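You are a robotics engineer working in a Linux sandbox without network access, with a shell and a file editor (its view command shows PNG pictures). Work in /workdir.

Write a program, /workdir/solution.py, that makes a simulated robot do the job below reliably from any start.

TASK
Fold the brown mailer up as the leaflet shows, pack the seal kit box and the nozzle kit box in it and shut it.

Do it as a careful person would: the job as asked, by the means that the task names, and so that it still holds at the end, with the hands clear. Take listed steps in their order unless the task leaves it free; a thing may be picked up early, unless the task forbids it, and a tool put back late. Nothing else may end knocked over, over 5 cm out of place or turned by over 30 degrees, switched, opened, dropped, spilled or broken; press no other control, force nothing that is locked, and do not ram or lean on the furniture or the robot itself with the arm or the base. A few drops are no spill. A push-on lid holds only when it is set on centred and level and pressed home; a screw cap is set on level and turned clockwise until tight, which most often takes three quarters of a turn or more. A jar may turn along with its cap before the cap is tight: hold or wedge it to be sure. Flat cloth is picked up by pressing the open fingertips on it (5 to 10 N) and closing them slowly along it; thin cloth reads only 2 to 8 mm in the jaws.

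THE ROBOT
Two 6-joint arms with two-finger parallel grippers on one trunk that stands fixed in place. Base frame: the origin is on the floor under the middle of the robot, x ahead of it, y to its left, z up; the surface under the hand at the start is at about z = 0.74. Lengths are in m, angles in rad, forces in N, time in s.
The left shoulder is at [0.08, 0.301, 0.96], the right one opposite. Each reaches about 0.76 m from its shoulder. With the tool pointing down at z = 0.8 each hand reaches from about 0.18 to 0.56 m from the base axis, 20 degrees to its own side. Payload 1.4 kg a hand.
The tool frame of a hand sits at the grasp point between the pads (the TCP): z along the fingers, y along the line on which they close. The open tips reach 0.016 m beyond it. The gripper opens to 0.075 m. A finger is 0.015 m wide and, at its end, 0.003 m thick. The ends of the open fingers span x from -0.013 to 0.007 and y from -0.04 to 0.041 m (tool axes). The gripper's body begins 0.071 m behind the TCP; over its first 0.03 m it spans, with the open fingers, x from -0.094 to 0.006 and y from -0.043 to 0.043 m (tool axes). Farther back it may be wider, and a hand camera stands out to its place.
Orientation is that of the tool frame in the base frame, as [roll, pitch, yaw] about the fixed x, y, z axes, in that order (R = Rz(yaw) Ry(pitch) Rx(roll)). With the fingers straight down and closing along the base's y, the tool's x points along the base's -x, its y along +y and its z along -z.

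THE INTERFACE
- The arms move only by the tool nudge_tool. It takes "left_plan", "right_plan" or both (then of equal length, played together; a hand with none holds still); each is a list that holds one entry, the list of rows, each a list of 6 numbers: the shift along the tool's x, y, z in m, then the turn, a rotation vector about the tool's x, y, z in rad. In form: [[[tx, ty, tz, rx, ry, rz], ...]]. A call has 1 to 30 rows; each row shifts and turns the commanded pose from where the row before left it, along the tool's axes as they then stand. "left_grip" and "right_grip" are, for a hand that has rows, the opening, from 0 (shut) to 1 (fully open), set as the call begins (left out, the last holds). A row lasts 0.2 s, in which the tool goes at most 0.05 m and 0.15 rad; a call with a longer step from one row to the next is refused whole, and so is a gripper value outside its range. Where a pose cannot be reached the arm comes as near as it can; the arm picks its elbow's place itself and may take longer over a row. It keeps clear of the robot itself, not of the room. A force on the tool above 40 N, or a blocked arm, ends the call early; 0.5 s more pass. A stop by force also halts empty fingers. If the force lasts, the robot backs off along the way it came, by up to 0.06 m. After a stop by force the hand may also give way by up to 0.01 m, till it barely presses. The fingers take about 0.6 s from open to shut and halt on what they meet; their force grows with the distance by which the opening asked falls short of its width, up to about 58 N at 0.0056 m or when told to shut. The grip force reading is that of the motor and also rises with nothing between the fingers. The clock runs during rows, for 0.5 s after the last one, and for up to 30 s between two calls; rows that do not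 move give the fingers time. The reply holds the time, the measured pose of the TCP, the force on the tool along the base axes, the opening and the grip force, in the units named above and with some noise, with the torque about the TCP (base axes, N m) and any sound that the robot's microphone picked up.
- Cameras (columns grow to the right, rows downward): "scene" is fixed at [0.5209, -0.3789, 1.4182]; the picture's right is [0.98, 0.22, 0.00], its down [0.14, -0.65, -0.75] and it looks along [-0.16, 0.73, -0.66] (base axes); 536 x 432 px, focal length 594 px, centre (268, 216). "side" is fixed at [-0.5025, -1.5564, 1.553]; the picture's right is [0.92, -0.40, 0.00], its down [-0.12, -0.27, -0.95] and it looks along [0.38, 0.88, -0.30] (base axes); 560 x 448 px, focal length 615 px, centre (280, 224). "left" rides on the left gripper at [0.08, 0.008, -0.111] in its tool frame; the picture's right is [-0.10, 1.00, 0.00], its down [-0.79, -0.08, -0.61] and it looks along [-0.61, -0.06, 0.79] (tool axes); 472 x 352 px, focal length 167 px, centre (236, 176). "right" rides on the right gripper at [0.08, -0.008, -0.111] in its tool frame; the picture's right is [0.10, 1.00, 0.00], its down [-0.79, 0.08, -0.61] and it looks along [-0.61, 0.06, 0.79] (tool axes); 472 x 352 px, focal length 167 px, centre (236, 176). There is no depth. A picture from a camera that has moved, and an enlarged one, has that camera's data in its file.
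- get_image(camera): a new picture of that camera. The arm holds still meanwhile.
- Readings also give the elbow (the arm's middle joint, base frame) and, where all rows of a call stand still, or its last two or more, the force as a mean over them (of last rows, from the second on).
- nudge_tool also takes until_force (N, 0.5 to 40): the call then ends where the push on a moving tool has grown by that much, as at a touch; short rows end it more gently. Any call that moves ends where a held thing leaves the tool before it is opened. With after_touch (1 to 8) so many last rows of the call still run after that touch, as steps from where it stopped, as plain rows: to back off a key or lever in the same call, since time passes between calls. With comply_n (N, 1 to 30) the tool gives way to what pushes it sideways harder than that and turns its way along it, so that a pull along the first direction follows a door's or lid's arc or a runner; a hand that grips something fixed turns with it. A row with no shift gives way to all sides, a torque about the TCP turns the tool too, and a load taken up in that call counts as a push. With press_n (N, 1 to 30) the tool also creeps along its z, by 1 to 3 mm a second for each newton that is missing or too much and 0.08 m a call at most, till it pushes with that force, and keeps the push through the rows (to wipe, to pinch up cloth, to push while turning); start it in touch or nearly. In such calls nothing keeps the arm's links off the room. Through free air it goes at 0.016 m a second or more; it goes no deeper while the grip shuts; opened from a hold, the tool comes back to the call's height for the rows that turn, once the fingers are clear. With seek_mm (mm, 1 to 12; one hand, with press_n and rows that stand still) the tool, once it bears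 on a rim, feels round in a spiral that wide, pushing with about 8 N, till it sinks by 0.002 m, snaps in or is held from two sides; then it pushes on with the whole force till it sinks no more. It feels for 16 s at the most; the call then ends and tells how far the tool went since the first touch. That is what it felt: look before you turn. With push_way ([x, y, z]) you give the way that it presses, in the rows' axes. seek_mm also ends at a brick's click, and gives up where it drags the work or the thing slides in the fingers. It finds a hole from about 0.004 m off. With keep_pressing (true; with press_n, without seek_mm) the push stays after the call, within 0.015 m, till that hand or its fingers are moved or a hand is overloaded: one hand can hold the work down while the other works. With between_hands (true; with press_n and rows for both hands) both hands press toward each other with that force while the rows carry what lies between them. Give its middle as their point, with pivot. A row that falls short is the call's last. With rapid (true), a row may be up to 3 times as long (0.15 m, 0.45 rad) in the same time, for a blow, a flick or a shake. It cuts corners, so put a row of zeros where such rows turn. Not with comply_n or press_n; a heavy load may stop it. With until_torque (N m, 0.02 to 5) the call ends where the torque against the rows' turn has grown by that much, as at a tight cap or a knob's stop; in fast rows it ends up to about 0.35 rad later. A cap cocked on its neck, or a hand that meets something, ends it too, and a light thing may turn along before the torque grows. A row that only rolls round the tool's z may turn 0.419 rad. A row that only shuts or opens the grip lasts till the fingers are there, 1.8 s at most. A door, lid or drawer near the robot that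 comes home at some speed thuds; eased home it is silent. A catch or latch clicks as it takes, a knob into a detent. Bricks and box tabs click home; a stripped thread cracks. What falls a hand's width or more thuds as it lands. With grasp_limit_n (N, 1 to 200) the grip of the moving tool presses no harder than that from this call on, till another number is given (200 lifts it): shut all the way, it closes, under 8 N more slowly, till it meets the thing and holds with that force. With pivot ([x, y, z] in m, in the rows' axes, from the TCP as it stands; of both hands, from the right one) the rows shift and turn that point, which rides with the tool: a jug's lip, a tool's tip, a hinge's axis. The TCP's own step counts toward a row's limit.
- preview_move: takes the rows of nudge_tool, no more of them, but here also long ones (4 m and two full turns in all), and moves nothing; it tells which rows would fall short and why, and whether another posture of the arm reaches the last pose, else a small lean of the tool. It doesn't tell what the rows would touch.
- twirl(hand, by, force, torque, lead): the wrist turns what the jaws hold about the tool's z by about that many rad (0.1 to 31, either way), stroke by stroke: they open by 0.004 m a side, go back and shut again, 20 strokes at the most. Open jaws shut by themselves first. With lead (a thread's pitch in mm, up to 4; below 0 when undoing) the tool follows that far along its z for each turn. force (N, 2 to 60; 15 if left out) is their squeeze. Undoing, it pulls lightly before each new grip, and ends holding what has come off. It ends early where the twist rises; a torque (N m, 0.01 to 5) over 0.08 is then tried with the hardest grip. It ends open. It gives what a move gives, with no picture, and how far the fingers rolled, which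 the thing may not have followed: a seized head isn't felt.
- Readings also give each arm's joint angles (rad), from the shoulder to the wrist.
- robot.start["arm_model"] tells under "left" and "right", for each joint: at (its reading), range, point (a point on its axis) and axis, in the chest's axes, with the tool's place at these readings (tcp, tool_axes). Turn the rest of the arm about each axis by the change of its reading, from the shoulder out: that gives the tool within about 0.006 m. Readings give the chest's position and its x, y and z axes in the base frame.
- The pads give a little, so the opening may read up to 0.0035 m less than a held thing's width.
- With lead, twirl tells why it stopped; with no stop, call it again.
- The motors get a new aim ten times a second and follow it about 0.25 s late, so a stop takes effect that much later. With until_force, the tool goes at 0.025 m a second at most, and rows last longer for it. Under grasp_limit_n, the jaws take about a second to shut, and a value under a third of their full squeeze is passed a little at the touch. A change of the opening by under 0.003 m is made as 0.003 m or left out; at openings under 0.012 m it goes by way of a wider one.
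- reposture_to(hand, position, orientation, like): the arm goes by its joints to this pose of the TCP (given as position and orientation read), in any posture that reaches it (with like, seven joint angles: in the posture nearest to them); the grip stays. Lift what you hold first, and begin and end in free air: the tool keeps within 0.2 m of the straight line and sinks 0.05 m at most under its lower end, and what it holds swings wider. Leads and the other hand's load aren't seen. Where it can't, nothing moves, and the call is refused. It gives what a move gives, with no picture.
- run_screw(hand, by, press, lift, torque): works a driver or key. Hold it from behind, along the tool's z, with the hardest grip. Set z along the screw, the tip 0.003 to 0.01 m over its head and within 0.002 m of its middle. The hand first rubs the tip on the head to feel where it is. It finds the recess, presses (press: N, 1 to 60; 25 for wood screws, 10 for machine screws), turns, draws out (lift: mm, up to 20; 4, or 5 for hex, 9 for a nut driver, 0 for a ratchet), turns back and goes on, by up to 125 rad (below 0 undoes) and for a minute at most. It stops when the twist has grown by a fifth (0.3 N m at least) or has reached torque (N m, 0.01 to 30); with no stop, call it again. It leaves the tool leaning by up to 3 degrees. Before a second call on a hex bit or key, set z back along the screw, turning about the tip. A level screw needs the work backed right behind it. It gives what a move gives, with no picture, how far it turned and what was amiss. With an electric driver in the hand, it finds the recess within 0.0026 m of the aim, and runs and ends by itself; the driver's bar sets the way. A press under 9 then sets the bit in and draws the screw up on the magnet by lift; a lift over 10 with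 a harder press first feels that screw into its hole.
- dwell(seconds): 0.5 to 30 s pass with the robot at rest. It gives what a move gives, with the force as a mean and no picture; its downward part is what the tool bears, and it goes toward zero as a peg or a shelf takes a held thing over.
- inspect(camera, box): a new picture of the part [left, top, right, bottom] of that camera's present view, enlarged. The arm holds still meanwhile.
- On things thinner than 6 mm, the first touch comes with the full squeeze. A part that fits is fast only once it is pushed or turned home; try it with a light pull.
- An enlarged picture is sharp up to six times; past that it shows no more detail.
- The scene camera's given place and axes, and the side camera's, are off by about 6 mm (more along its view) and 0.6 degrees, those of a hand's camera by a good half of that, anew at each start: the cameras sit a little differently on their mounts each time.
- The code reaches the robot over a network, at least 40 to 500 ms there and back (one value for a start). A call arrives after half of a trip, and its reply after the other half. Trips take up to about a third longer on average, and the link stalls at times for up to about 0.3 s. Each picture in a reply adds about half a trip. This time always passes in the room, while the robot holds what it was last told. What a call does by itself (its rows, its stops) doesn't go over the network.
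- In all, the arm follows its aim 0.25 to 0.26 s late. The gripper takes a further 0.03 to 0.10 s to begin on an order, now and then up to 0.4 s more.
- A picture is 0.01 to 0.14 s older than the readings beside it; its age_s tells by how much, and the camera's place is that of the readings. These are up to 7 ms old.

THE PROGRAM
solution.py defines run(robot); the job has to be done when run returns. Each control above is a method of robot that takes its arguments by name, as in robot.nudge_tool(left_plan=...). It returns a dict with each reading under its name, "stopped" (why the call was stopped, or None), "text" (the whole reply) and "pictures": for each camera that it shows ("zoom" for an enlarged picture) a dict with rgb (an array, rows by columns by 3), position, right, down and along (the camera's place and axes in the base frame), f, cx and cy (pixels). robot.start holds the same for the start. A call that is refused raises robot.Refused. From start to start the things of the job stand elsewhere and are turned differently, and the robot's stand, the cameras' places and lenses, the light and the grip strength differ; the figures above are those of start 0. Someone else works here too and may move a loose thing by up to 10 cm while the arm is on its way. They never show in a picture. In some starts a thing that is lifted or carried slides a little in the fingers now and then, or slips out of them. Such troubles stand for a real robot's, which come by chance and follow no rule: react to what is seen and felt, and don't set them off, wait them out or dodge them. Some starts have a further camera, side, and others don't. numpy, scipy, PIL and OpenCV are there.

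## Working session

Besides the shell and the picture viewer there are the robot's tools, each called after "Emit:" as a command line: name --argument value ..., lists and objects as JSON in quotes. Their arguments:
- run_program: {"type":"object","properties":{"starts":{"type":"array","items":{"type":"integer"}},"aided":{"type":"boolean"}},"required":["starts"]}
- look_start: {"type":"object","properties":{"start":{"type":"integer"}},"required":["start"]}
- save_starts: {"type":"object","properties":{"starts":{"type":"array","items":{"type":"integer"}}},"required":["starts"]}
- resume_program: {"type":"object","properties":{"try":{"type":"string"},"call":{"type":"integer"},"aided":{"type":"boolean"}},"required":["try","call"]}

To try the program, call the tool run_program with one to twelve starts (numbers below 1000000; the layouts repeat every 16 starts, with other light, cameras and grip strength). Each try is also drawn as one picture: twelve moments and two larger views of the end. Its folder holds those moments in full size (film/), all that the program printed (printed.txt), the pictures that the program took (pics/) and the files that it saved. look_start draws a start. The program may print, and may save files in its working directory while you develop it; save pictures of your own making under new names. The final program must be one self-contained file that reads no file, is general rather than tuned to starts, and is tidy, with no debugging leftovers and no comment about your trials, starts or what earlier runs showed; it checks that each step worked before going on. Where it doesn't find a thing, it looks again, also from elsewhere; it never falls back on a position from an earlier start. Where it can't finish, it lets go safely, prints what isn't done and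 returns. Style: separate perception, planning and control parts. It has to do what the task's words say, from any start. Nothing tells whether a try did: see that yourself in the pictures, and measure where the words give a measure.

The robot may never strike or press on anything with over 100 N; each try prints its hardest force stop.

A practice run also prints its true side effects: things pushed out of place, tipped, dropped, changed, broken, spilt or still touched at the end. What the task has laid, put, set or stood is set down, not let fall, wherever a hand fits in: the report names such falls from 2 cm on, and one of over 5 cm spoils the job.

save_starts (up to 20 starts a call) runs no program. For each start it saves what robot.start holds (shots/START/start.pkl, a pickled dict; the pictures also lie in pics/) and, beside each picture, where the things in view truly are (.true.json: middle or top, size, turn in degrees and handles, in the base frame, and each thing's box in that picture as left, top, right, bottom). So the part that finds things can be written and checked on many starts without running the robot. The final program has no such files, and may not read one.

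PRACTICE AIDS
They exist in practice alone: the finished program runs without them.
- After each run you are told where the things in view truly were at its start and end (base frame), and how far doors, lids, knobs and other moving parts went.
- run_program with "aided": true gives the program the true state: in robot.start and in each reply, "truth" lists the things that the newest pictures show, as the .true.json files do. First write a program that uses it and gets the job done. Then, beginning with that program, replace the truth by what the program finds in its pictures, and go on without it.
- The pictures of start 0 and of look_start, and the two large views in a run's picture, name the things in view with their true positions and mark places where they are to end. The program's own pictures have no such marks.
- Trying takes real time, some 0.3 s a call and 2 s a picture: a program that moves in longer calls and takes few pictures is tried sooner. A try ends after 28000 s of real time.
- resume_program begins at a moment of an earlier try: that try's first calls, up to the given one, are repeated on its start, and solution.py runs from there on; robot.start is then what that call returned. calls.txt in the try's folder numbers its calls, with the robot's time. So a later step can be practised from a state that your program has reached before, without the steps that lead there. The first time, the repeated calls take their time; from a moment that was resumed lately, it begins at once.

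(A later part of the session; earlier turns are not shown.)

View /workdir/w/a.png

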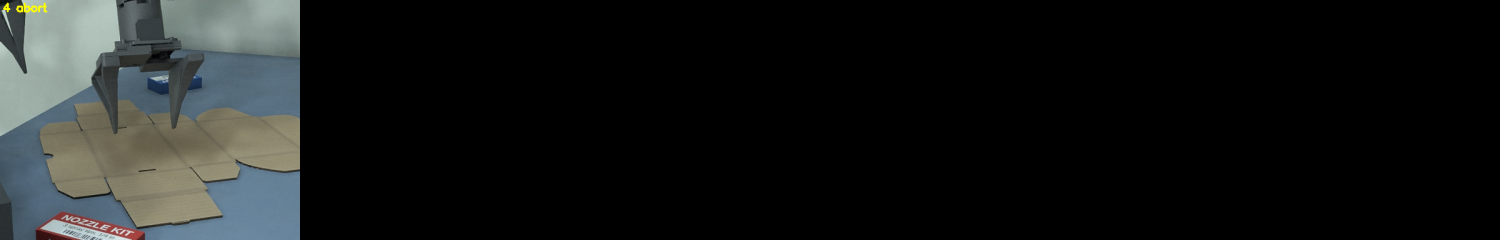

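```bash
cd /workdir; ls; ls src w runs; wc -l src/*
```

```text
__pycache__
dry.py
mk.py
mk.sh
pics
runs
sh.py
shots
solution.py
src
start0
w
runs:
002_start9
003_start15
004_start9
005_start12
005_start8
005_start9
006_start9
007_start9
008_start9
009_start9
010_start9
011_start9
012_start9
013_start9

src:
cal.py
geom.py
kin.py
rig.py
vis0.py
x1.py
x2.py
x3.py
x4.py
x5.py

w:
a.png
all_left.png
all_right.png
all_scene.png
all_side.png
b.png
cal.pkl
geo.py
grip.py
k0.py
leaf.png
models.pkl
ortho.png
ortho.py
ortho_raw.png
outline.py
prev.pkl
t1.py
t2.py
t3.py
t4.py
t5.py
t6.py
t7.py
t8.py
truth.py
   52 src/cal.py
   30 src/geom.py
   37 src/kin.py
   95 src/rig.py
   46 src/vis0.py
   44 src/x1.py
   43 src/x2.py
   16 src/x3.py
   25 src/x4.py
   34 src/x5.py
  422 total
```

```bash
cd /workdir; cat src/kin.py src/rig.py; cat src/x3.py; cat mk.py dry.py sh.py
```

```text
import numpy as np
from scipy.spatial.transform import Rotation as Rot
SH={'left':np.array([.06,.3,.96]),'right':np.array([.06,-.3,.96])}
WT=np.array([-.044,0,-.1663])
L1=.264; L2=np.hypot(.245,.06); A2=np.arctan2(.06,.245)
LO=np.array([-2.583,-1.535,.035,-1.535,.035,-2.059]); HI=np.array([3.019,2.059,3.054,1.535,3.106,2.059])
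def Rx(a): c,s=np.cos(a),np.sin(a); return np.array([[1,0,0],[0,c,-s],[0,s,c]])
def Ry(a): c,s=np.cos(a),np.sin(a); return np.array([[c,0,s],[0,1,0],[-s,0,c]])
def Rz(a): c,s=np.cos(a),np.sin(a); return np.array([[c,-s,0],[s,c,0],[0,0,1]])
R0=np.diag([-1.,1,-1])
def fk(h,q):
    s=1 if h=='right' else -1
    A=Rz(s*q[0]); p=SH[h]+A@[.02,0,0]; pts=[p]
    p=p+A@Ry(q[1])@[0,0,L1]; pts.append(p)
    p=p+A@Ry(q[1]+q[2]-np.pi/2)@[.245,0,.06]; pts.append(p)
    B=A@Ry(q[1]+q[2]+q[3]-np.pi); p=p+B@[0,0,-.074]; pts.append(p)
    R=B@Rx(-s*(q[4]-np.pi/2))@Rz(-s*q[5])@R0
    return p-R@WT,R,np.array(pts)
def ik(h,p,R):
    s=1 if h=='right' else -1
    W=p+R@WT-SH[h]; a=np.arctan2(W[1],W[0])
    M=Rz(-a)@R@R0   # = Ry(b)Rx(c)Rz(d)
    c=-np.arcsin(np.clip(M[1,2],-1,1)); b=np.arctan2(M[0,2],M[2,2]); d=np.arctan2(M[1,0],M[1,1])
    r=np.hypot(W[0],W[1])-.02+.074*np.sin(b); z=W[2]+.074*np.cos(b)
    D=np.hypot(r,z); k=(D*D-L1*L1-L2*L2)/(2*L1*L2)
    e=np.arccos(np.clip(k,-1,1))
    q1=np.arctan2(r,z)-np.arctan2(L2*np.sin(e),L1+L2*np.cos(e)); q2=e+A2
    q=np.array([s*a,q1,q2,b+np.pi-q1-q2,np.pi/2-s*c,-s*d])
    return q,min((q-LO).min(),(HI-q).min(),(L1+L2-D)*10)
if __name__=='__main__':
    import pickle
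    np.set_printoptions(precision=4,suppress=True)
    for i in (0,3,12):
        s=pickle.load(open(f'/workdir/shots/{i}/start.pkl','rb'))
        for h in SH:
            q=np.delete(s['arm_model'][h]['at'],2); p,R,_=fk(h,q)
            print(p-s[h+'_position'],Rot.from_matrix(R.T@Rot.from_euler('xyz',s[h+'_orientation']).as_matrix()).as_rotvec(),ik(h,p,R)[0]-q)
import pickle,base64,zlib
np.set_printoptions(precision=1,suppress=True,linewidth=200)
LOG=open('log.txt','w')
def log(*a): print(*a,file=LOG,flush=True)
def unit(v): v=np.array(v,float); return v/np.linalg.norm(v)
def sind(a): return np.sin(np.radians(a))
def cosd(a): return np.cos(np.radians(a))
TIP=.016
def axes(z,x):
    z=unit(z); x=unit(np.array(x,float)-z*(z@x)); return np.c_[x,np.cross(z,x),z]
def lerp(a,b,t):
    rv=Rot.from_matrix(a[1].T@b[1]).as_rotvec()
    return a[0]+(b[0]-a[0])*t,a[1]@Rot.from_rotvec(rv*t).as_matrix(),(a[2] if len(a)>2 else 0)*(1-t)+(b[2] if len(b)>2 else np.zeros(3))*t
class Rig:
    def __init__(s,robot,st=None):
        s.robot=robot; s.r=robot.start; s.n=0; s.k=0
        if st: s.__dict__.update(st); s.k=0; return
        s.m={h:Model(h) for h in SH}; s.cmd={h:s.read(h) for h in SH}; s.goal={}
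    def save(s,name):
        pickle.dump({k:v for k,v in s.__dict__.items() if k not in('robot','r','cams')}|{'m':{h:m.__dict__ for h,m in s.m.items()}},open(name+'.st','wb')); log('SAVED',name,'call',s.n)
    def call(s,name,**k):
        r=getattr(s.robot,name)(**k); s.n+=1
        if 'left_position' in r: s.r=r
        return r
    def read(s,h): return np.array(s.r[h+'_position']),Rot.from_euler('xyz',s.r[h+'_orientation']).as_matrix()
    def q(s,h): return ik(h,*s.read(h))[0]
    def true(s,h): return s.m[h].true(s.q(h))
    def P(s,tip,z,x,F=(0,0,0),off=(0,0,0)):
        R=s.M@axes(z,x); return s.Mp+s.M@np.array(tip,float)/1000-R@(np.array(off)/1000+[0,0,TIP]),R,s.M@np.array(F,float)
    def tip(s,h):
        p,R=s.true(h); return (p+R[:,2]*TIP-s.Mp)@s.M*1000
    def move(s,left=None,right=None,v=.03,w=.14,hold=0,grip={},**kw):
        paths={h:p for h,p in(('left',left),('right',right)) if p is not None}
        N=max(len(p) for p in paths.values()); out={h:[] for h in paths}
        cur={h:s.goal.get(h) or s.true(h) for h in paths}
        for i in range(N):
            nx={h:p[min(i,len(p)-1)] for h,p in paths.items()}
            n=max(max(np.linalg.norm(nx[h][0]-cur[h][0])/v,Rot.from_matrix(cur[h][1].T@nx[h][1]).magnitude()/w,np.linalg.norm(lerp(cur[h],nx[h],1)[2]-lerp(cur[h],nx[h],0)[2])/4) for h in paths); n=max(1,int(np.ceil(n)))
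            for j in range(n):
                for h in paths:
                    cp,cR,m=s.m[h].command(*lerp(cur[h],nx[h],(j+1)/n))
                    if m<0: log('UNREACHABLE',h,i,ik(h,cp,cR)[0]); raise RuntimeError('reach')
                    out[h].append((cp,cR))
            cur=nx
        for h in paths: out[h]+=[out[h][-1]]*hold
        T=len(out[h])
        for a in range(0,T,30):
            k=dict(kw)
            for h in paths:
                rows=[]
                for cp,cR in out[h][a:a+30]:
                    p0,Ra=s.cmd[h]; rv=Rot.from_matrix(Ra.T@cR).as_rotvec(); d=Ra.T@(cp-p0)
                    rv*=min(1,.149/(np.linalg.norm(rv)+1e-12)); d*=min(1,.049/(np.linalg.norm(d)+1e-12))
                    rows.append([*map(float,d),*map(float,rv)]); s.cmd[h]=(p0+Ra@d,Ra@Rot.from_rotvec(rv).as_matrix())
                k[h+'_plan']=[rows]
                if h in grip and a==0: k[h+'_grip']=grip[h]
            r=s.call('nudge_tool',**k)
            extra=[l for l in r['text'].split('\n') if not l.startswith(('time','left_','right_','chest','stops so')) and 'joints allow' not in l]
            if extra: log('   !',extra)
            if r['stopped'] or 'out of reach' in r['text']:
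                for h in paths: s.cmd[h]=s.read(h); s.goal[h]=None
                if 'out of reach' in r['text']: raise RuntimeError('short')
                return r
        s.goal.update(cur); return r
    def info(s,lab=''):
        log(f'[{s.n}]',lab,*[f"{h[0].upper()} {s.tip(h)} F{np.array(s.r[h+'_contact_force'])@s.M} w{s.r[h+'_gripper_width']*1000:.1f}" for h in SH])
    def snap(s,lab,cams=('scene','side'),c=(0,30,40),half=.2):
        s.info(lab); ang={}
        for cam in cams:
            if cam in SH: r=s.call('get_image',camera=cam); im=r['pictures'][cam]['rgb']
            else:
                C=s.cams[cam]; P=s.Mp+s.M@np.array(c)/1000; u=C.proj(P); hw=C.f*half/np.linalg.norm(P-C.p); H,W=C.rgb.shape[:2]
                r=s.call('inspect',camera=cam,box=[int(max(0,u[0]-hw)),int(max(0,u[1]-hw*.8)),int(min(W,u[0]+hw)),int(min(H,u[1]+hw*.8))]); im=r['pictures']['zoom']['rgb']
            im=cv2.resize(im,(480,384),interpolation=cv2.INTER_AREA); cv2.putText(im,f'{s.n} {lab}',(4,18),0,.6,(255,255,0),2)
            cv2.imwrite(f's{s.k:03d}.png',im[...,::-1]); s.k+=1
            for t in r.get('truth',[]):
                if 'now' in t: ang[''.join(w[0] for w in t['name'].split()[2:])]=t['now']
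                if t['name']=='brown mailer': ang['M']=(*np.round((np.array(t['centre'])-s.Mp)@s.M*1000).tolist(),t['yaw'],t['tilt'])
        log('      ',{k:v for k,v in ang.items() if v})
def run(robot):
    g=setup(robot)
    try: main(g,g.P)
    except RuntimeError as e: log('ABORT',e); g.snap('abort')
def setup(robot):
    if STATE:
        st=pickle.loads(zlib.decompress(base64.b64decode(STATE))); ms={}
        for h,d in st['m'].items(): ms[h]=Model(h); ms[h].__dict__.update(d)
        st['m']=ms; g=Rig(robot,st); g.cams={k:Cam(p) for k,p in g.pics.items()}; return g
    g=Rig(robot)
    for h in SH: g.m[h].x,g.m[h].cp,g.m[h].cR=map(np.array,MODELS[h])
    t=[t for t in robot.start['truth'] if t['name']=='brown mailer'][0]
    g.M=Rz(np.radians(t['yaw'])); g.Mp=np.r_[t['centre'][:2],TZ]
    g.pics={k:{**p,'rgb':np.zeros(p['rgb'].shape[:2],bool)} for k,p in robot.start['pictures'].items()}
    g.cams={k:Cam(p) for k,p in g.pics.items()}
    return g
def main(g,P):
    ZL=(.5,0,-1); XL=(-1,0,0)
    g.move(left=[P((-20,20,120),ZL,XL)],right=[P((30,-135,120),(0,.3,-1),(1,0,0))],grip={'left':1,'right':0})
    g.move(left=[P((25,15,20),ZL,XL)])
    g.move(left=[P((25,15,2),ZL,XL)],v=.005)
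    g.move(left=[P((25,15,2),ZL,XL,(0,0,-20))],v=.01,hold=2); g.snap('held',('side',))
    g.save('held')
    for tilt,push in ((25,4),(5,4),(25,8)):
        Z=(0,sind(tilt),-cosd(tilt)); X=(1,0,0)
        g.move(right=[P((30,-125,25),Z,X),P((30,-122,8),Z,X)])
        g.move(right=[P((30,-122,0),Z,X,(0,0,-2))],v=.006,hold=1)
        g.move(right=[P((30,-114,0),Z,X,(0,1.5,-1.5)),P((30,-114,0),Z,X,(0,push,-1.5))],v=.003,hold=2)
        g.snap(f't{tilt}',('side',),c=(30,-110,5),half=.04)
        for z in (2,5,9,14):
            g.move(right=[P((30,-114,z),Z,X,(0,push,-1))],v=.002,hold=1); g.snap(f'z{z}',('side',),c=(30,-110,5),half=.04)
        g.move(right=[P((30,-125,14),Z,X)])
#!/usr/bin/env python3
import sys,pickle,base64,zlib,py_compile
# mk.py exp.py START [state-file]
src=''.join(open(f'/workdir/src/{f}.py').read().split("if __name__")[0] for f in('kin','vis0','cal','rig'))
S=pickle.load(open('/workdir/w/models.pkl','rb')); st=int(sys.argv[2])
src+='MODELS='+repr({h:[a.tolist() for a in S[st,h]] for h in('left','right')})+'\n'
src+='STATE='+(repr(base64.b64encode(zlib.compress(open(sys.argv[3],'rb').read()))) if len(sys.argv)>3 else 'None')+'\n'
open('/workdir/solution.py','w').write(src+open('/workdir/src/'+sys.argv[1]).read()); py_compile.compile('/workdir/solution.py',doraise=True)
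#!/usr/bin/env python3
"""kinematic dry run of solution.py: reach, body and arm-arm clearance"""
import sys,pickle,os,json
os.chdir('/tmp'); exec(open('/workdir/solution.py').read()); exec(open('/workdir/src/geom.py').read())
sys.path.insert(0,'/workdir/w'); import truth
def boxd(P,lo,hi):
    d=np.maximum(lo-P,P-hi); return np.linalg.norm(np.maximum(d,0),axis=1)+np.minimum(d.max(1),0)
class Fake:
    Refused=Exception
    def __init__(s,st):
        s.start=pickle.load(open(f'/workdir/shots/{st}/start.pkl','rb')); s.start['truth']=list(truth.things(st).values()); s.w={h:.075 for h in SH}
        s.c={h:(np.array(s.start[h+'_position']),Rot.from_euler('xyz',s.start[h+'_orientation']).as_matrix()) for h in SH}; s.n=0
        if STATE:
            d=pickle.loads(zlib.decompress(base64.b64decode(STATE))); s.c=dict(d['cmd']); s.n=d['n']; s.w=d.get('gw',{h:0 for h in SH}); s.start.update(s.rep())
    def rep(s):
        r={'stopped':None,'text':'','pictures':{k:{'rgb':np.zeros((10,10,3),'u1')} for k in('zoom','left','right','scene','side')}}
        for h in SH: r.update({h+'_position':s.c[h][0],h+'_orientation':Rot.from_matrix(s.c[h][1]).as_euler('xyz'),h+'_contact_force':[0,0,0],h+'_moment':[0,0,0],h+'_gripper_width':s.w[h]})
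        return r
    def nudge_tool(s,**k):
        s.n+=1; worst={}
        for h in SH:
            if h+'_grip' in k: s.w[h]=k[h+'_grip']*.075
        N=len((k.get('left_plan') or k.get('right_plan'))[0])
        for i in range(N):
            for h in SH:
                if h+'_plan' in k:
                    row=np.array(k[h+'_plan'][0][i]); p,R=s.c[h]; s.c[h]=(p+R@row[:3],R@Rot.from_rotvec(row[3:]).as_matrix())
            if i%2 and i<N-1: continue
            A={h:arm_pts(h,*s.c[h],s.w[h]) for h in SH}
            for h in SH:
                for kk in('f','b','c','w'):
                    worst[h,kk,'body']=min(worst.get((h,kk,'body'),1),boxd(A[h][kk],np.array([-.1,-.5,.6]),np.array([.15,.5,.853])).min())
                    if kk!='f': worst[h,kk,'table']=min(worst.get((h,kk,'table'),1),A[h][kk][:,2].min()-.74)
            T=cKDTree(np.vstack([A['left'][x] for x in('b','c','w','fo','f')]))
            for kk in('b','c','w','fo','f'): worst['R',kk,'L']=min(worst.get(('R',kk,'L'),1),T.query(A['right'][kk],distance_upper_bound=.03)[0].min())
        bad={'-'.join(k):round(float(v)*1000) for k,v in worst.items() if v<.016}
        if bad: print('call',s.n,bad)
        return s.rep()
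    def __getattr__(s,n):
        def f(**k): s.n+=1; return s.rep()
        return f
run(Fake(int(sys.argv[1])))
print(''.join(l for l in open('/tmp/log.txt') if 'UNREACH' in l or 'ABORT' in l),'dry done')
#!/usr/bin/env python3
import sys,glob,cv2,numpy as np
d=sorted(glob.glob('/workdir/runs/*'))[-1]; print(d)
try: print(open(d+'/log.txt').read()[-7000:])
except Exception as e: print(e)
f=sorted(glob.glob(d+'/s[0-9]*.png')); n=int(sys.argv[1]) if len(sys.argv)>1 else 4
if len(sys.argv)>2: f=eval('f['+sys.argv[2]+']')
if f:
    ims=[cv2.imread(x) for x in f]; ims+=[ims[0]*0]*(-len(ims)%n)
    im=np.vstack([np.hstack(ims[i:i+n]) for i in range(0,len(ims),n)]); k=min(1,1500/max(im.shape[:2]))
    cv2.imwrite('/workdir/w/a.png',cv2.resize((255*(im/255.)**.8).astype('u1'),None,fx=k,fy=k,interpolation=cv2.INTER_AREA))
```

```bash
cd /workdir; cat src/vis0.py src/cal.py src/geom.py; cat w/truth.py; python3 w/truth.py; cat src/x4.py src/x5.py
```

```text
import cv2
from scipy.optimize import least_squares
from scipy.ndimage import map_coordinates
TZ=.74
HALF=np.array([(0,271),(51.5,271),(58.8,269.3),(66,264.5),(70.6,257.5),(72.3,250),(72.3,214.5),(77.5,214.5),(77.5,208),
 (130.6,188.5),(130.6,159.5),(121.8,146.5),(113,136),(103.7,127.7),(92.5,120.7),(84,118.1),(77.5,117.6),(77.5,114.6),(85.3,114.6),(85.3,112.3),
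 (107,111),(131.8,96.5),(131.8,58.7),(128,54.7),(131,53),(151.5,53),(151.5,48.6),(218.4,45.6),(218.4,10.5),(221.2,8),(221.2,-8),(218.4,-10.5),
 (218.4,-45.6),(151.5,-48.6),(151.5,-53),(131,-53),(128,-54.7),(131.8,-58.7),(131.8,-96.5),(107,-111),(85.3,-112.3),(85.3,-114.6),(11,-114.6),
 (9.5,-109.1),(5.5,-105.1),(0,-103.6)])/1000
OUTLINE=np.vstack([HALF,HALF[-2:0:-1]*[-1,1]])
class Cam:
    def __init__(s,p):
        s.rgb=p['rgb']; s.f=p['f']; s.c=np.array([p['cx'],p['cy']])-.5; s.p=np.array(p['position'],float)
        U,_,V=np.linalg.svd(np.c_[p['right'],p['down'],p['along']]); s.R=U@V
    def proj(s,P,p=None,R=None):
        d=(P-(s.p if p is None else p))@(s.R if R is None else R)
        return s.c+s.f*d[...,:2]/np.maximum(d[...,2:],1e-3)
def samples(poly,step=.005):
    P=[];T=[]
    for a,b in zip(poly,np.roll(poly,-1,0)):
        L=np.linalg.norm(b-a)
        if L<.006: continue
        n=max(1,int((L-.003)/step))
        for t in (.0015+(np.arange(n)+.5)/n*(L-.003)): P.append(a+(b-a)*t/L);T.append((b-a)/L)
    return np.array(P),np.array(T)
def fit_flat(cam,M,Mp,ranges=(24,16,10,6,4,3,3)):
    """camera pose from the flat blank at pose (M, Mp)."""
    S,T=samples(OUTLINE); P=np.c_[S,np.full(len(S),.003)]@M.T+Mp; T=np.c_[T,0*T[:,0]]@M.T
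    im=cam.rgb.astype('f4'); F=cv2.GaussianBlur(im[...,0]-im[...,2],(0,0),.6); G=im.sum(2)
    H,W=F.shape; p,R=cam.p.copy(),cam.R.copy()
    for rg in ranges:
        u=cam.proj(P,p,R); t=cam.proj(P+T*1e-4,p,R)-u; t/=np.linalg.norm(t,axis=1)[:,None]+1e-12; n=np.c_[t[:,1],-t[:,0]]
        k=np.arange(-rg-2,rg+2.1,.5); q=u[:,None]+k[:,None]*n[:,None]
        v=map_coordinates(F,[q[...,1],q[...,0]],order=1,mode='nearest')
        g=v[:,:-4]-v[:,4:]; kk=k[2:-2]; g=g*((v[:,4:]<5)&(v[:,:-4]>10))
        i=np.clip((g*np.exp(-.5*(kk/rg)**2)).argmax(1),2,len(kk)-3); a=np.arange(len(u))
        gg=(v[:,:-4]-v[:,4:]); w=np.stack([np.maximum(gg[a,i+j],0)**2 for j in range(-2,3)],1)+1e-9
        d=kk[i]+(w@np.arange(-2,3)*.5)/w.sum(1)
        o=u+(d+3)[:,None]*n
        ok=(g[a,i]>20)&(u[:,0]>3)&(u[:,0]<W-4)&(u[:,1]>3)&(u[:,1]<H-4)&(map_coordinates(F,[o[:,1],o[:,0]],order=1)<-12)&((P-p)@R[:,2]>.02)
        tg=(u+d[:,None]*n)[ok]
        def res(x):
            return np.r_[((cam.proj(P[ok],p+x[:3],Rot.from_rotvec(x[3:]).as_matrix()@R)-tg)*n[ok]).sum(1),(p+x[:3]-cam.p)/.02]
        r=least_squares(res,np.zeros(6),loss='cauchy',f_scale=max(.5,rg/6),x_scale=.01)
        p=p+r.x[:3];R=Rot.from_rotvec(r.x[3:]).as_matrix()@R
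    return p,R,int(ok.sum()),float(np.median(abs(r.fun)))
def grav(h,q):
    s=1 if h=='right' else -1
    p,R,pts=fk(h,q); A=Rz(s*q[0]); B=A@Ry(q[1]+q[2]+q[3]-np.pi)
    ax=np.array([[0,0,s],A[:,1],A[:,1],A[:,1],-s*B[:,0],s*R[:,2]])
    o=np.array([SH[h],pts[0],pts[1],pts[2],pts[3],pts[3]])
    t=np.zeros(6)
    for m,c,k in [(1.2,(o[1]+o[2])/2,2),(1.0,(o[2]+o[3])/2,3),(.45,(o[3]+o[4])/2,4),(.4,o[4],5),(.7,p+R@[-.04,0,-.09],6)]:
        t[:k]+=(np.cross(c-o[:k],[0,0,-9.81*m])*ax[:k]).sum(1)
    return t
PRI=np.r_[[.05]*6,[.012]*3,[.015]*2,[.002]*2,[.001,.001,.003,.004],[.0015]*2,[.004]*3,[.006]*3]
MEAN=np.r_[[0]*6,[0]*3,0,-.012,-.0017,-.002,.0005,0,.004,.003,.002,.001,[0]*6]
HYS=np.array([.0018,.0006,.0006,.0006,.001,0])
class Model:
    def __init__(s,h): s.h=h; s.x=MEAN.copy(); s.tip=np.zeros(3)
    def true(s,q,x=None,t=None,mv=0):
        x=s.x if x is None else x; h=s.h; t=grav(h,q) if t is None else t
        q=q+x[:6]-HYS*mv; q[1:5]+=x[13:17]*(t[1:5]-[7,5,0,0]); q[3:5]+=x[17:19]*np.tanh(t[3:5]/.03)
        g=1 if h=='right' else -1
        A=Rx(x[9])@Ry(x[10])@Rz(g*q[0])
        B=A@Ry(q[1]+q[2]+q[3]-np.pi)
        p=SH[h]+x[6:9]+A@([.02,0,0]+Ry(q[1])@[0,0,L1+x[11]]+Ry(q[1]+q[2]-np.pi/2)@[.245+x[12],0,.06])+B@[0,0,-.074]
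        R=B@Rx(-g*(q[4]-np.pi/2))@Rz(-g*q[5])@R0
        return p-R@(WT-s.tip),R
    def cam(s,q,x=None,t=None,mv=0):
        x=s.x if x is None else x; p,R=s.true(q,x,t,mv)
        return p+R@(s.cp+x[19:22]-s.tip),R@s.cR@Rot.from_rotvec(x[22:25]).as_matrix()
    def fit(s,obs):
        """obs: (q, mv, cam p, cam R)"""
        T=[grav(s.h,o[0]) for o in obs]; tip=s.cR.T@-s.cp
        def res(v):
            r=[]
            for (q,mv,P,R),t in zip(obs,T):
                a,A=s.cam(q,MEAN+v*PRI,t,mv); r.append(np.r_[(a+A@tip-P-R@tip)*1000,Rot.from_matrix(A@R.T).as_rotvec()*200])
            return np.r_[np.ravel(r)/.6,v]
        r=least_squares(res,np.zeros(len(PRI))); s.x=MEAN+r.x*PRI
        return r.fun[:6*len(obs)].reshape(-1,6)*.6
    def command(s,p,R,F=np.zeros(3)):
        """pose to command for the true pose"""
        cp,cR=p.copy(),R.copy()
        for _ in range(4):
            q,m=ik(s.h,cp,cR)
            a,A=s.true(q); b,B,_=fk(s.h,q); cp=b+p-a; cR=R@A.T@B
        if F.any():
            cp,cR,_=fk(s.h,q+jac(s.h,q).T@F/KP)
        return cp,cR,m
KP=np.array([80,80,80,10,10,10.])
def jac(h,q):
    s=1 if h=='right' else -1
    p,R,pts=fk(h,q); A=Rz(s*q[0]); B=A@Ry(q[1]+q[2]+q[3]-np.pi)
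    ax=np.array([[0,0,s],A[:,1],A[:,1],A[:,1],-s*B[:,0],s*R[:,2]])
    o=np.array([SH[h],pts[0],pts[1],pts[2],pts[3],pts[3]])
    return np.cross(ax,p+R[:,2]*.014-o).T
from scipy.spatial import cKDTree
def _box(lo,hi,st=8):
    g=np.stack(np.meshgrid(*[np.linspace(a,b,max(2,int((b-a)/st)+1)) for a,b in zip(lo,hi)],indexing='ij'),-1).reshape(-1,3)
    return g[(np.isclose(g,lo)|np.isclose(g,hi)).any(1)]
def _cyl(a,b,r,st=8):
    a=np.array(a,float);b=np.array(b,float); d=b-a; L=np.linalg.norm(d); u=np.cross(d,[.3,.5,.7]); u/=np.linalg.norm(u); v=np.cross(d/L,u); o=[]
    for t in np.linspace(0,1,int(L/st)+2):
        for rr in ([r] if 0<t<1 else np.arange(r,0,-st)):
            o+=[a+d*t+rr*(u*np.cos(k)+v*np.sin(k)) for k in np.linspace(0,2*np.pi,int(6.3*rr/st)+3)[:-1]]
    return np.array(o)
def _finger():
    o=[]
    for z in np.r_[np.arange(16,-20,-2.5),np.arange(-21,-72,-5)]:
        xb=np.interp(-z,[-16,30,47,57,71],[-6,-44,-63,-94,-94]); t=np.interp(-z,[-16,15,66],[2.3,7.5,21])
        for x in np.linspace(6.3,xb,int((6.3-xb)/4)+2): o+=[(x,0,z),(x,t,z)]
        for y in np.linspace(0,t,int(t/4)+2): o+=[(6.3,y,z),(xb,y,z)]
    return np.array(o)
FING=_finger()
BODY=np.vstack([_box((-94,-43,-101),(6,43,-71)),_cyl((-44,0,-100),(-44,0,-195),29),_box((-94,-10,-130),(-73,10,-100))])
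CAMP=np.vstack([_box((72,-14,-134),(102,14,-104)),_cyl((-15,0,-125),(80,0,-119),5)])
def hand_pts(h,w):
    return {'f':np.vstack([FING+[0,w*500,0],(FING+[0,w*500,0])*[1,-1,1]])/1000,'b':BODY/1000,'c':(CAMP+[0,8 if h=='left' else -8,0])/1000}
WRIST=np.vstack([_cyl((8,0,0),(70,0,0),29),_box((20,-30,0),(50,30,74)),_cyl((0,-35,74),(0,35,74),32)])/1000
FORE=np.vstack([_cyl((0,-40,0),(0,40,0),40),_cyl((50,0,58),(245,0,60),27),_cyl((0,0,0),(60,0,58),35)])/1000
UPPER=_cyl((0,0,0),(0,0,264),36,12)/1000
def arm_pts(h,p,R,w):
    q=ik(h,p,R)[0]; s=1 if h=='right' else -1; _,_,pts=fk(h,q); A=Rz(s*q[0]); B=A@Ry(q[1]+q[2]+q[3]-np.pi)
    d={k:p+v@R.T for k,v in hand_pts(h,w).items()}
    d['w']=pts[3]+WRIST@B.T; d['fo']=pts[1]+FORE@(A@Ry(q[1]+q[2]-np.pi/2)).T; d['u']=pts[0]+UPPER@(A@Ry(q[1])).T
    return d
import json,glob,pickle,numpy as np
def things(i):
    d={}
    for f in glob.glob(f'/workdir/shots/{i}/pics/*.true.json'):
        for t in json.load(open(f))['things']:
            n=t['name']
            if n in('port cap','inlet valve','outlet valve'): n=n+str(t.get('centre'))
            d[n]=t
    return d
if __name__=='__main__':
    for i in range(16):
        d=things(i)
        m=d['brown mailer'];s=d.get('seal kit box');n=d.get('nozzle kit box')
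        print(i,'mailer',m['centre'],m['size'],m['yaw'],'inside',d['brown mailer inside']['size'],d['brown mailer inside']['top'],'| seal',s and (s['centre'],s['size'],s['yaw']),'| noz',n and (n['centre'],n['size'],n['yaw']))
    d=things(5)
    for k,v in d.items(): print(v)
0 mailer [0.406, 0.284, 0.741] [0.176, 0.103, 0.003] -25.0 inside [0.132, 0.076] [0.408, 0.288, 0.743] | seal ([0.231, 0.576, 0.75], [0.085, 0.048, 0.02], 82.0) | noz ([0.239, 0.028, 0.75], [0.095, 0.042, 0.02], 35.0)
1 mailer [0.417, -0.062, 0.741] [0.176, 0.103, 0.003] -164.0 inside [0.132, 0.076] [0.419, -0.066, 0.743] | seal ([0.714, 0.062, 0.75], [0.085, 0.048, 0.02], -158.0) | noz ([0.309, -0.303, 0.75], [0.095, 0.042, 0.02], -53.0)
2 mailer [0.31, 0.203, 0.741] [0.176, 0.103, 0.003] -176.0 inside [0.132, 0.076] [0.31, 0.199, 0.743] | seal ([0.425, 0.413, 0.75], [0.085, 0.048, 0.02], 139.0) | noz ([0.364, -0.089, 0.75], [0.095, 0.042, 0.02], 3.0)
3 mailer [0.388, -0.091, 0.741] [0.176, 0.103, 0.003] -163.0 inside [0.132, 0.076] [0.389, -0.095, 0.743] | seal ([0.685, 0.045, 0.75], [0.085, 0.048, 0.02], 174.0) | noz ([0.235, -0.327, 0.75], [0.095, 0.042, 0.02], 177.0)
4 mailer [0.352, 0.315, 0.741] [0.176, 0.103, 0.003] -125.0 inside [0.132, 0.076] [0.355, 0.312, 0.743] | seal ([0.584, 0.561, 0.75], [0.085, 0.048, 0.02], 178.0) | noz ([0.484, 0.04, 0.75], [0.095, 0.042, 0.02], -52.0)
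5 mailer [0.436, -0.169, 0.741] [0.176, 0.103, 0.003] -129.0 inside [0.132, 0.076] [0.439, -0.172, 0.743] | seal ([0.695, -0.013, 0.75], [0.085, 0.048, 0.02], 29.0) | noz ([0.397, -0.498, 0.75], [0.095, 0.042, 0.02], -132.0)
6 mailer [0.46, -0.192, 0.741] [0.176, 0.103, 0.003] -107.0 inside [0.132, 0.076] [0.464, -0.193, 0.743] | seal ([0.728, -0.091, 0.75], [0.085, 0.048, 0.02], 170.0) | noz ([0.366, -0.459, 0.75], [0.095, 0.042, 0.02], 64.0)
7 mailer [0.437, -0.087, 0.741] [0.176, 0.103, 0.003] -167.0 inside [0.132, 0.076] [0.438, -0.091, 0.743] | seal ([0.572, 0.108, 0.75], [0.085, 0.048, 0.02], -121.0) | noz ([0.241, -0.266, 0.75], [0.095, 0.042, 0.02], -27.0)
8 mailer [0.412, -0.061, 0.741] [0.176, 0.103, 0.003] -128.0 inside [0.132, 0.076] [0.415, -0.063, 0.743] | seal ([0.732, 0.028, 0.75], [0.085, 0.048, 0.02], -110.0) | noz ([0.356, -0.317, 0.75], [0.095, 0.042, 0.02], -75.0)
9 mailer [0.389, -0.088, 0.741] [0.176, 0.103, 0.003] -99.0 inside [0.132, 0.076] [0.393, -0.089, 0.743] | seal ([0.572, 0.161, 0.75], [0.085, 0.048, 0.02], -174.0) | noz ([0.255, -0.316, 0.75], [0.095, 0.042, 0.02], -52.0)
10 mailer [0.394, -0.023, 0.741] [0.176, 0.103, 0.003] -138.0 inside [0.132, 0.076] [0.397, -0.026, 0.743] | seal ([0.716, 0.03, 0.75], [0.085, 0.048, 0.02], -102.0) | noz ([0.362, -0.282, 0.75], [0.095, 0.042, 0.02], 109.0)
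11 mailer [0.449, -0.105, 0.741] [0.176, 0.103, 0.003] -113.0 inside [0.132, 0.076] [0.452, -0.107, 0.743] | seal ([0.654, 0.118, 0.75], [0.085, 0.048, 0.02], -130.0) | noz ([0.352, -0.377, 0.75], [0.095, 0.042, 0.02], -75.0)
12 mailer [0.365, -0.034, 0.741] [0.176, 0.103, 0.003] -156.0 inside [0.132, 0.076] [0.367, -0.038, 0.743] | seal ([0.655, 0.134, 0.75], [0.085, 0.048, 0.02], -140.0) | noz ([0.353, -0.342, 0.75], [0.095, 0.042, 0.02], 102.0)
13 mailer [0.456, -0.078, 0.741] [0.176, 0.103, 0.003] -127.0 inside [0.132, 0.076] [0.459, -0.08, 0.743] | seal ([0.73, -0.025, 0.75], [0.085, 0.048, 0.02], -105.0) | noz ([0.389, -0.31, 0.75], [0.095, 0.042, 0.02], 76.0)
14 mailer [0.284, -0.12, 0.741] [0.176, 0.103, 0.003] -137.0 inside [0.132, 0.076] [0.286, -0.123, 0.743] | seal ([0.557, -0.045, 0.75], [0.085, 0.048, 0.02], 123.0) | noz ([0.236, -0.332, 0.75], [0.095, 0.042, 0.02], -7.0)
15 mailer [0.471, -0.102, 0.741] [0.176, 0.103, 0.003] -106.0 inside [0.132, 0.076] [0.475, -0.103, 0.743] | seal ([0.745, 0.119, 0.75], [0.085, 0.048, 0.02], 130.0) | noz ([0.462, -0.394, 0.75], [0.095, 0.042, 0.02], 1.0)
{'name': 'brown mailer', 'centre': [0.436, -0.169, 0.741], 'size': [0.176, 0.103, 0.003], 'yaw': -129.0, 'tilt': 0, 'foot_top_z': [0.74, 0.743], 'box': [0, 157, 54, 200]}
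{'name': 'seal kit box', 'centre': [0.695, -0.013, 0.75], 'size': [0.085, 0.048, 0.02], 'yaw': 29.0, 'tilt': 0, 'foot_top_z': [0.74, 0.76], 'box': [106, 223, 120, 236]}
{'name': 'brown mailer inside', 'top': [0.439, -0.172, 0.743], 'size': [0.132, 0.076], 'yaw': -129.0}
{'name': 'nozzle kit box', 'centre': [0.397, -0.498, 0.75], 'size': [0.095, 0.042, 0.02], 'yaw': -132.0, 'tilt': 0, 'foot_top_z': [0.74, 0.76]}
{'name': 'brown mailer right inner wall', 'centre': [0.318, -0.317, 0.741], 'handles': [[0.304, -0.335, 0.741]], 'moves': 'turns', 'axis': [-0.78, 0.62, 0.0], 'pivot': [0.337, -0.293, 0.741], 'now': -0.0, 'shut_open': [90.0, 0.0]}
{'name': 'brown mailer right wall top', 'centre': [0.339, -0.29, 0.741], 'moves': 'turns', 'axis': [-0.78, 0.62, 0.0], 'pivot': [0.342, -0.287, 0.741], 'now': -0.0, 'shut_open': [90.0, 0.0]}
{'name': 'brown mailer right outer wall', 'centre': [0.361, -0.263, 0.741], 'moves': 'turns', 'axis': [-0.78, 0.62, 0.0], 'pivot': [0.381, -0.238, 0.741], 'now': -0.0, 'shut_open': [90.0, 0.0]}
{'name': 'brown mailer right back ear', 'centre': [0.433, -0.304, 0.741], 'handles': [[0.419, -0.315, 0.741]], 'moves': 'turns', 'axis': [-0.78, 0.62, 0.0], 'pivot': [0.449, -0.288, 0.741], 'now': 0.0, 'shut_open': [90.0, 0.0]}
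{'name': 'port cap', 'centre': [0.211, -0.456, 0.751], 'size': [0.03, 0.03, 0.022], 'yaw': -135.0, 'tilt': 0, 'foot_top_z': [0.74, 0.762]}
{'name': 'brown mailer right front ear', 'centre': [0.305, -0.202, 0.741], 'handles': [[0.298, -0.218, 0.741]], 'moves': 'turns', 'axis': [-0.78, 0.62, 0.0], 'pivot': [0.318, -0.183, 0.741], 'now': -0.0, 'shut_open': [90.0, 0.0]}
{'name': 'inlet valve', 'centre': [0.252, -0.511, 0.753], 'size': [0.02, 0.02, 0.026], 'yaw': -135.0, 'tilt': 0, 'foot_top_z': [0.74, 0.766]}
{'name': 'brown mailer right lid wing', 'centre': [0.502, -0.35, 0.741], 'handles': [[0.495, -0.374, 0.741]], 'moves': 'turns', 'axis': [-0.78, 0.62, 0.0], 'pivot': [0.515, -0.331, 0.741], 'now': 0.0, 'shut_open': [90.0, 0.0]}
{'name': 'inlet valve', 'centre': [0.295, -0.554, 0.753], 'size': [0.02, 0.02, 0.026], 'yaw': -110.0, 'tilt': 0, 'foot_top_z': [0.74, 0.766]}
{'name': 'port cap', 'centre': [0.168, -0.5, 0.751], 'size': [0.03, 0.03, 0.022], 'yaw': -135.0, 'tilt': 0, 'foot_top_z': [0.74, 0.762]}
{'name': 'brown mailer back wall', 'centre': [0.501, -0.221, 0.741], 'moves': 'turns', 'axis': [-0.62, -0.78, 0.0], 'pivot': [0.476, -0.201, 0.741], 'now': -0.0, 'shut_open': [90.0, 0.0], 'box': [0, 184, 52, 212]}
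{'name': 'brown mailer front wall', 'centre': [0.372, -0.117, 0.741], 'moves': 'turns', 'axis': [0.62, 0.78, 0.0], 'pivot': [0.396, -0.137, 0.741], 'now': 0.0, 'shut_open': [90.0, 0.0], 'box': [0, 139, 53, 176]}
def run(robot):
    g=setup(robot); P=g.P; out=[]
    rng=np.random.default_rng(0)
    def rec(h):
        r=g.call('dwell',seconds=1.); out.append((h,ik(h,*g.cmd[h])[0],g.q(h),r[h+'_contact_force'],r[h+'_moment']))
    g.move(left=[P((-60,20,150),(.3,.2,-1),(0,-1,0))],right=[P((180,100,60),(0,0,-1),(1,0,0))])
    for Z in ((0,0,-1),(-.4,.6,-1)):
        g.move(right=[P((180,100,30),Z,(1,0,0)),P((180,100,5),Z,(1,0,0))]); rec('right')
        for d in ((0,0,-8),(0,0,-16),(0,0,-24),(8,0,-24),(-8,0,-24),(0,8,-24),(0,-8,-24),(0,0,-16),(0,0,-8)):
            g.move(right=[P(np.array((180,100,0))+d,Z,(1,0,0))],v=.01); rec('right')
    g.move(right=[P((180,100,200),(0,0,-1),(1,0,0))])
    pickle.dump(out,open('out.pkl','wb'))
    def prev(h,p,R):
        p0,Ra=g.cmd[h]
        t=robot.preview_move(**{h+'_plan':[[[*map(float,Ra.T@(p-p0)),*map(float,Rot.from_matrix(Ra.T@R).as_rotvec())]]]})['text']
        return t
    h='right'
    for name,R in (('cam back',R0),('cam left',Rz(-np.pi/2)@R0)):
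      for y in (-.05,):
        for z in (.76,.80,.84,.88,.92):
            g.goal={}
            g.move(right=[(np.array([.33,y,.95]),R)]) if z==.76 else 0
            g.move(right=[(np.array([.33,y,z]),R)])
            log(name,y,z,prev(h,g.cmd[h][0]-[.33,0,0],g.cmd[h][1])[30:170])
      g.move(right=[(np.array([.33,y,.95]),R)])
import re
def main(g,P):
    rng=np.random.default_rng(0); out=[]
    g.move(left=[(np.array([.3,.3,.95]),R0)],right=[(np.array([.3,-.3,.95]),R0)],grip={'left':0,'right':0})
    def rows(h,poses):
        p0,Ra=g.cmd[h]; o=[]
        for p,R in poses:
            o.append([*map(float,Ra.T@(p-p0)),*map(float,Rot.from_matrix(Ra.T@R).as_rotvec())]); p0,Ra=p,R
        return [o]
    def rnd(h,p):
        a=np.arctan2(*(p-SH[h])[1::-1])
        return Rz(a)@Ry(rng.uniform(-1.3,.6))@Rx(rng.uniform(-1,1))@Rz(rng.uniform(-1.9,1.9))@R0
    def ok(h,poses):
        pr=g.cmd[h]
        return all(ik(h,*lerp(pr,poses[0],t)[:2])[1]>.05 for t in np.linspace(0,1,12)) and all(ik(h,*x)[1]>.05 for x in poses[::3]+poses[-1:])
    while len(out)<200:
        h=('left','right')[len(out)%2]; s=1 if h=='left' else -1
        p=np.array([.36,s*rng.uniform(-.1,.3),rng.uniform(.75,.9)]); R=rnd(h,p)
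        ps=[(p-[.008*i,0,0],R) for i in range(29)]
        while len(ps)>12 and not ok(h,ps): ps=ps[:-3]
        if not ok(h,ps): continue
        out.append(({h:ps},robot_prev(g,{h+'_plan':rows(h,ps)})))
    for gr in (0,1):
      g.move(left=[g.goal['left']],right=[g.goal['right']],grip={'left':gr,'right':gr},hold=4); n0=len(out)
      while len(out)<n0+170:
        c=np.array([rng.uniform(.3,.45),rng.uniform(-.05,.05),.8]); d={}
        for h,s in(('left',1),('right',-1)):
            p=c+rng.uniform(-.06,.06,3); R=rnd(h,p); d[h]=[(p+[0,s*(.15-.005*i),0],R) for i in range(30)]
        if not all(ok(h,d[h]) for h in d): continue
        out.append((d,robot_prev(g,{h+'_plan':rows(h,d[h]) for h in d}),gr))
    pickle.dump((g.cmd,out),open('out.pkl','wb'))
def robot_prev(g,k):
    try: return g.robot.preview_move(**k)['text']
    except g.robot.Refused as e: return 'REF '+str(e)
```

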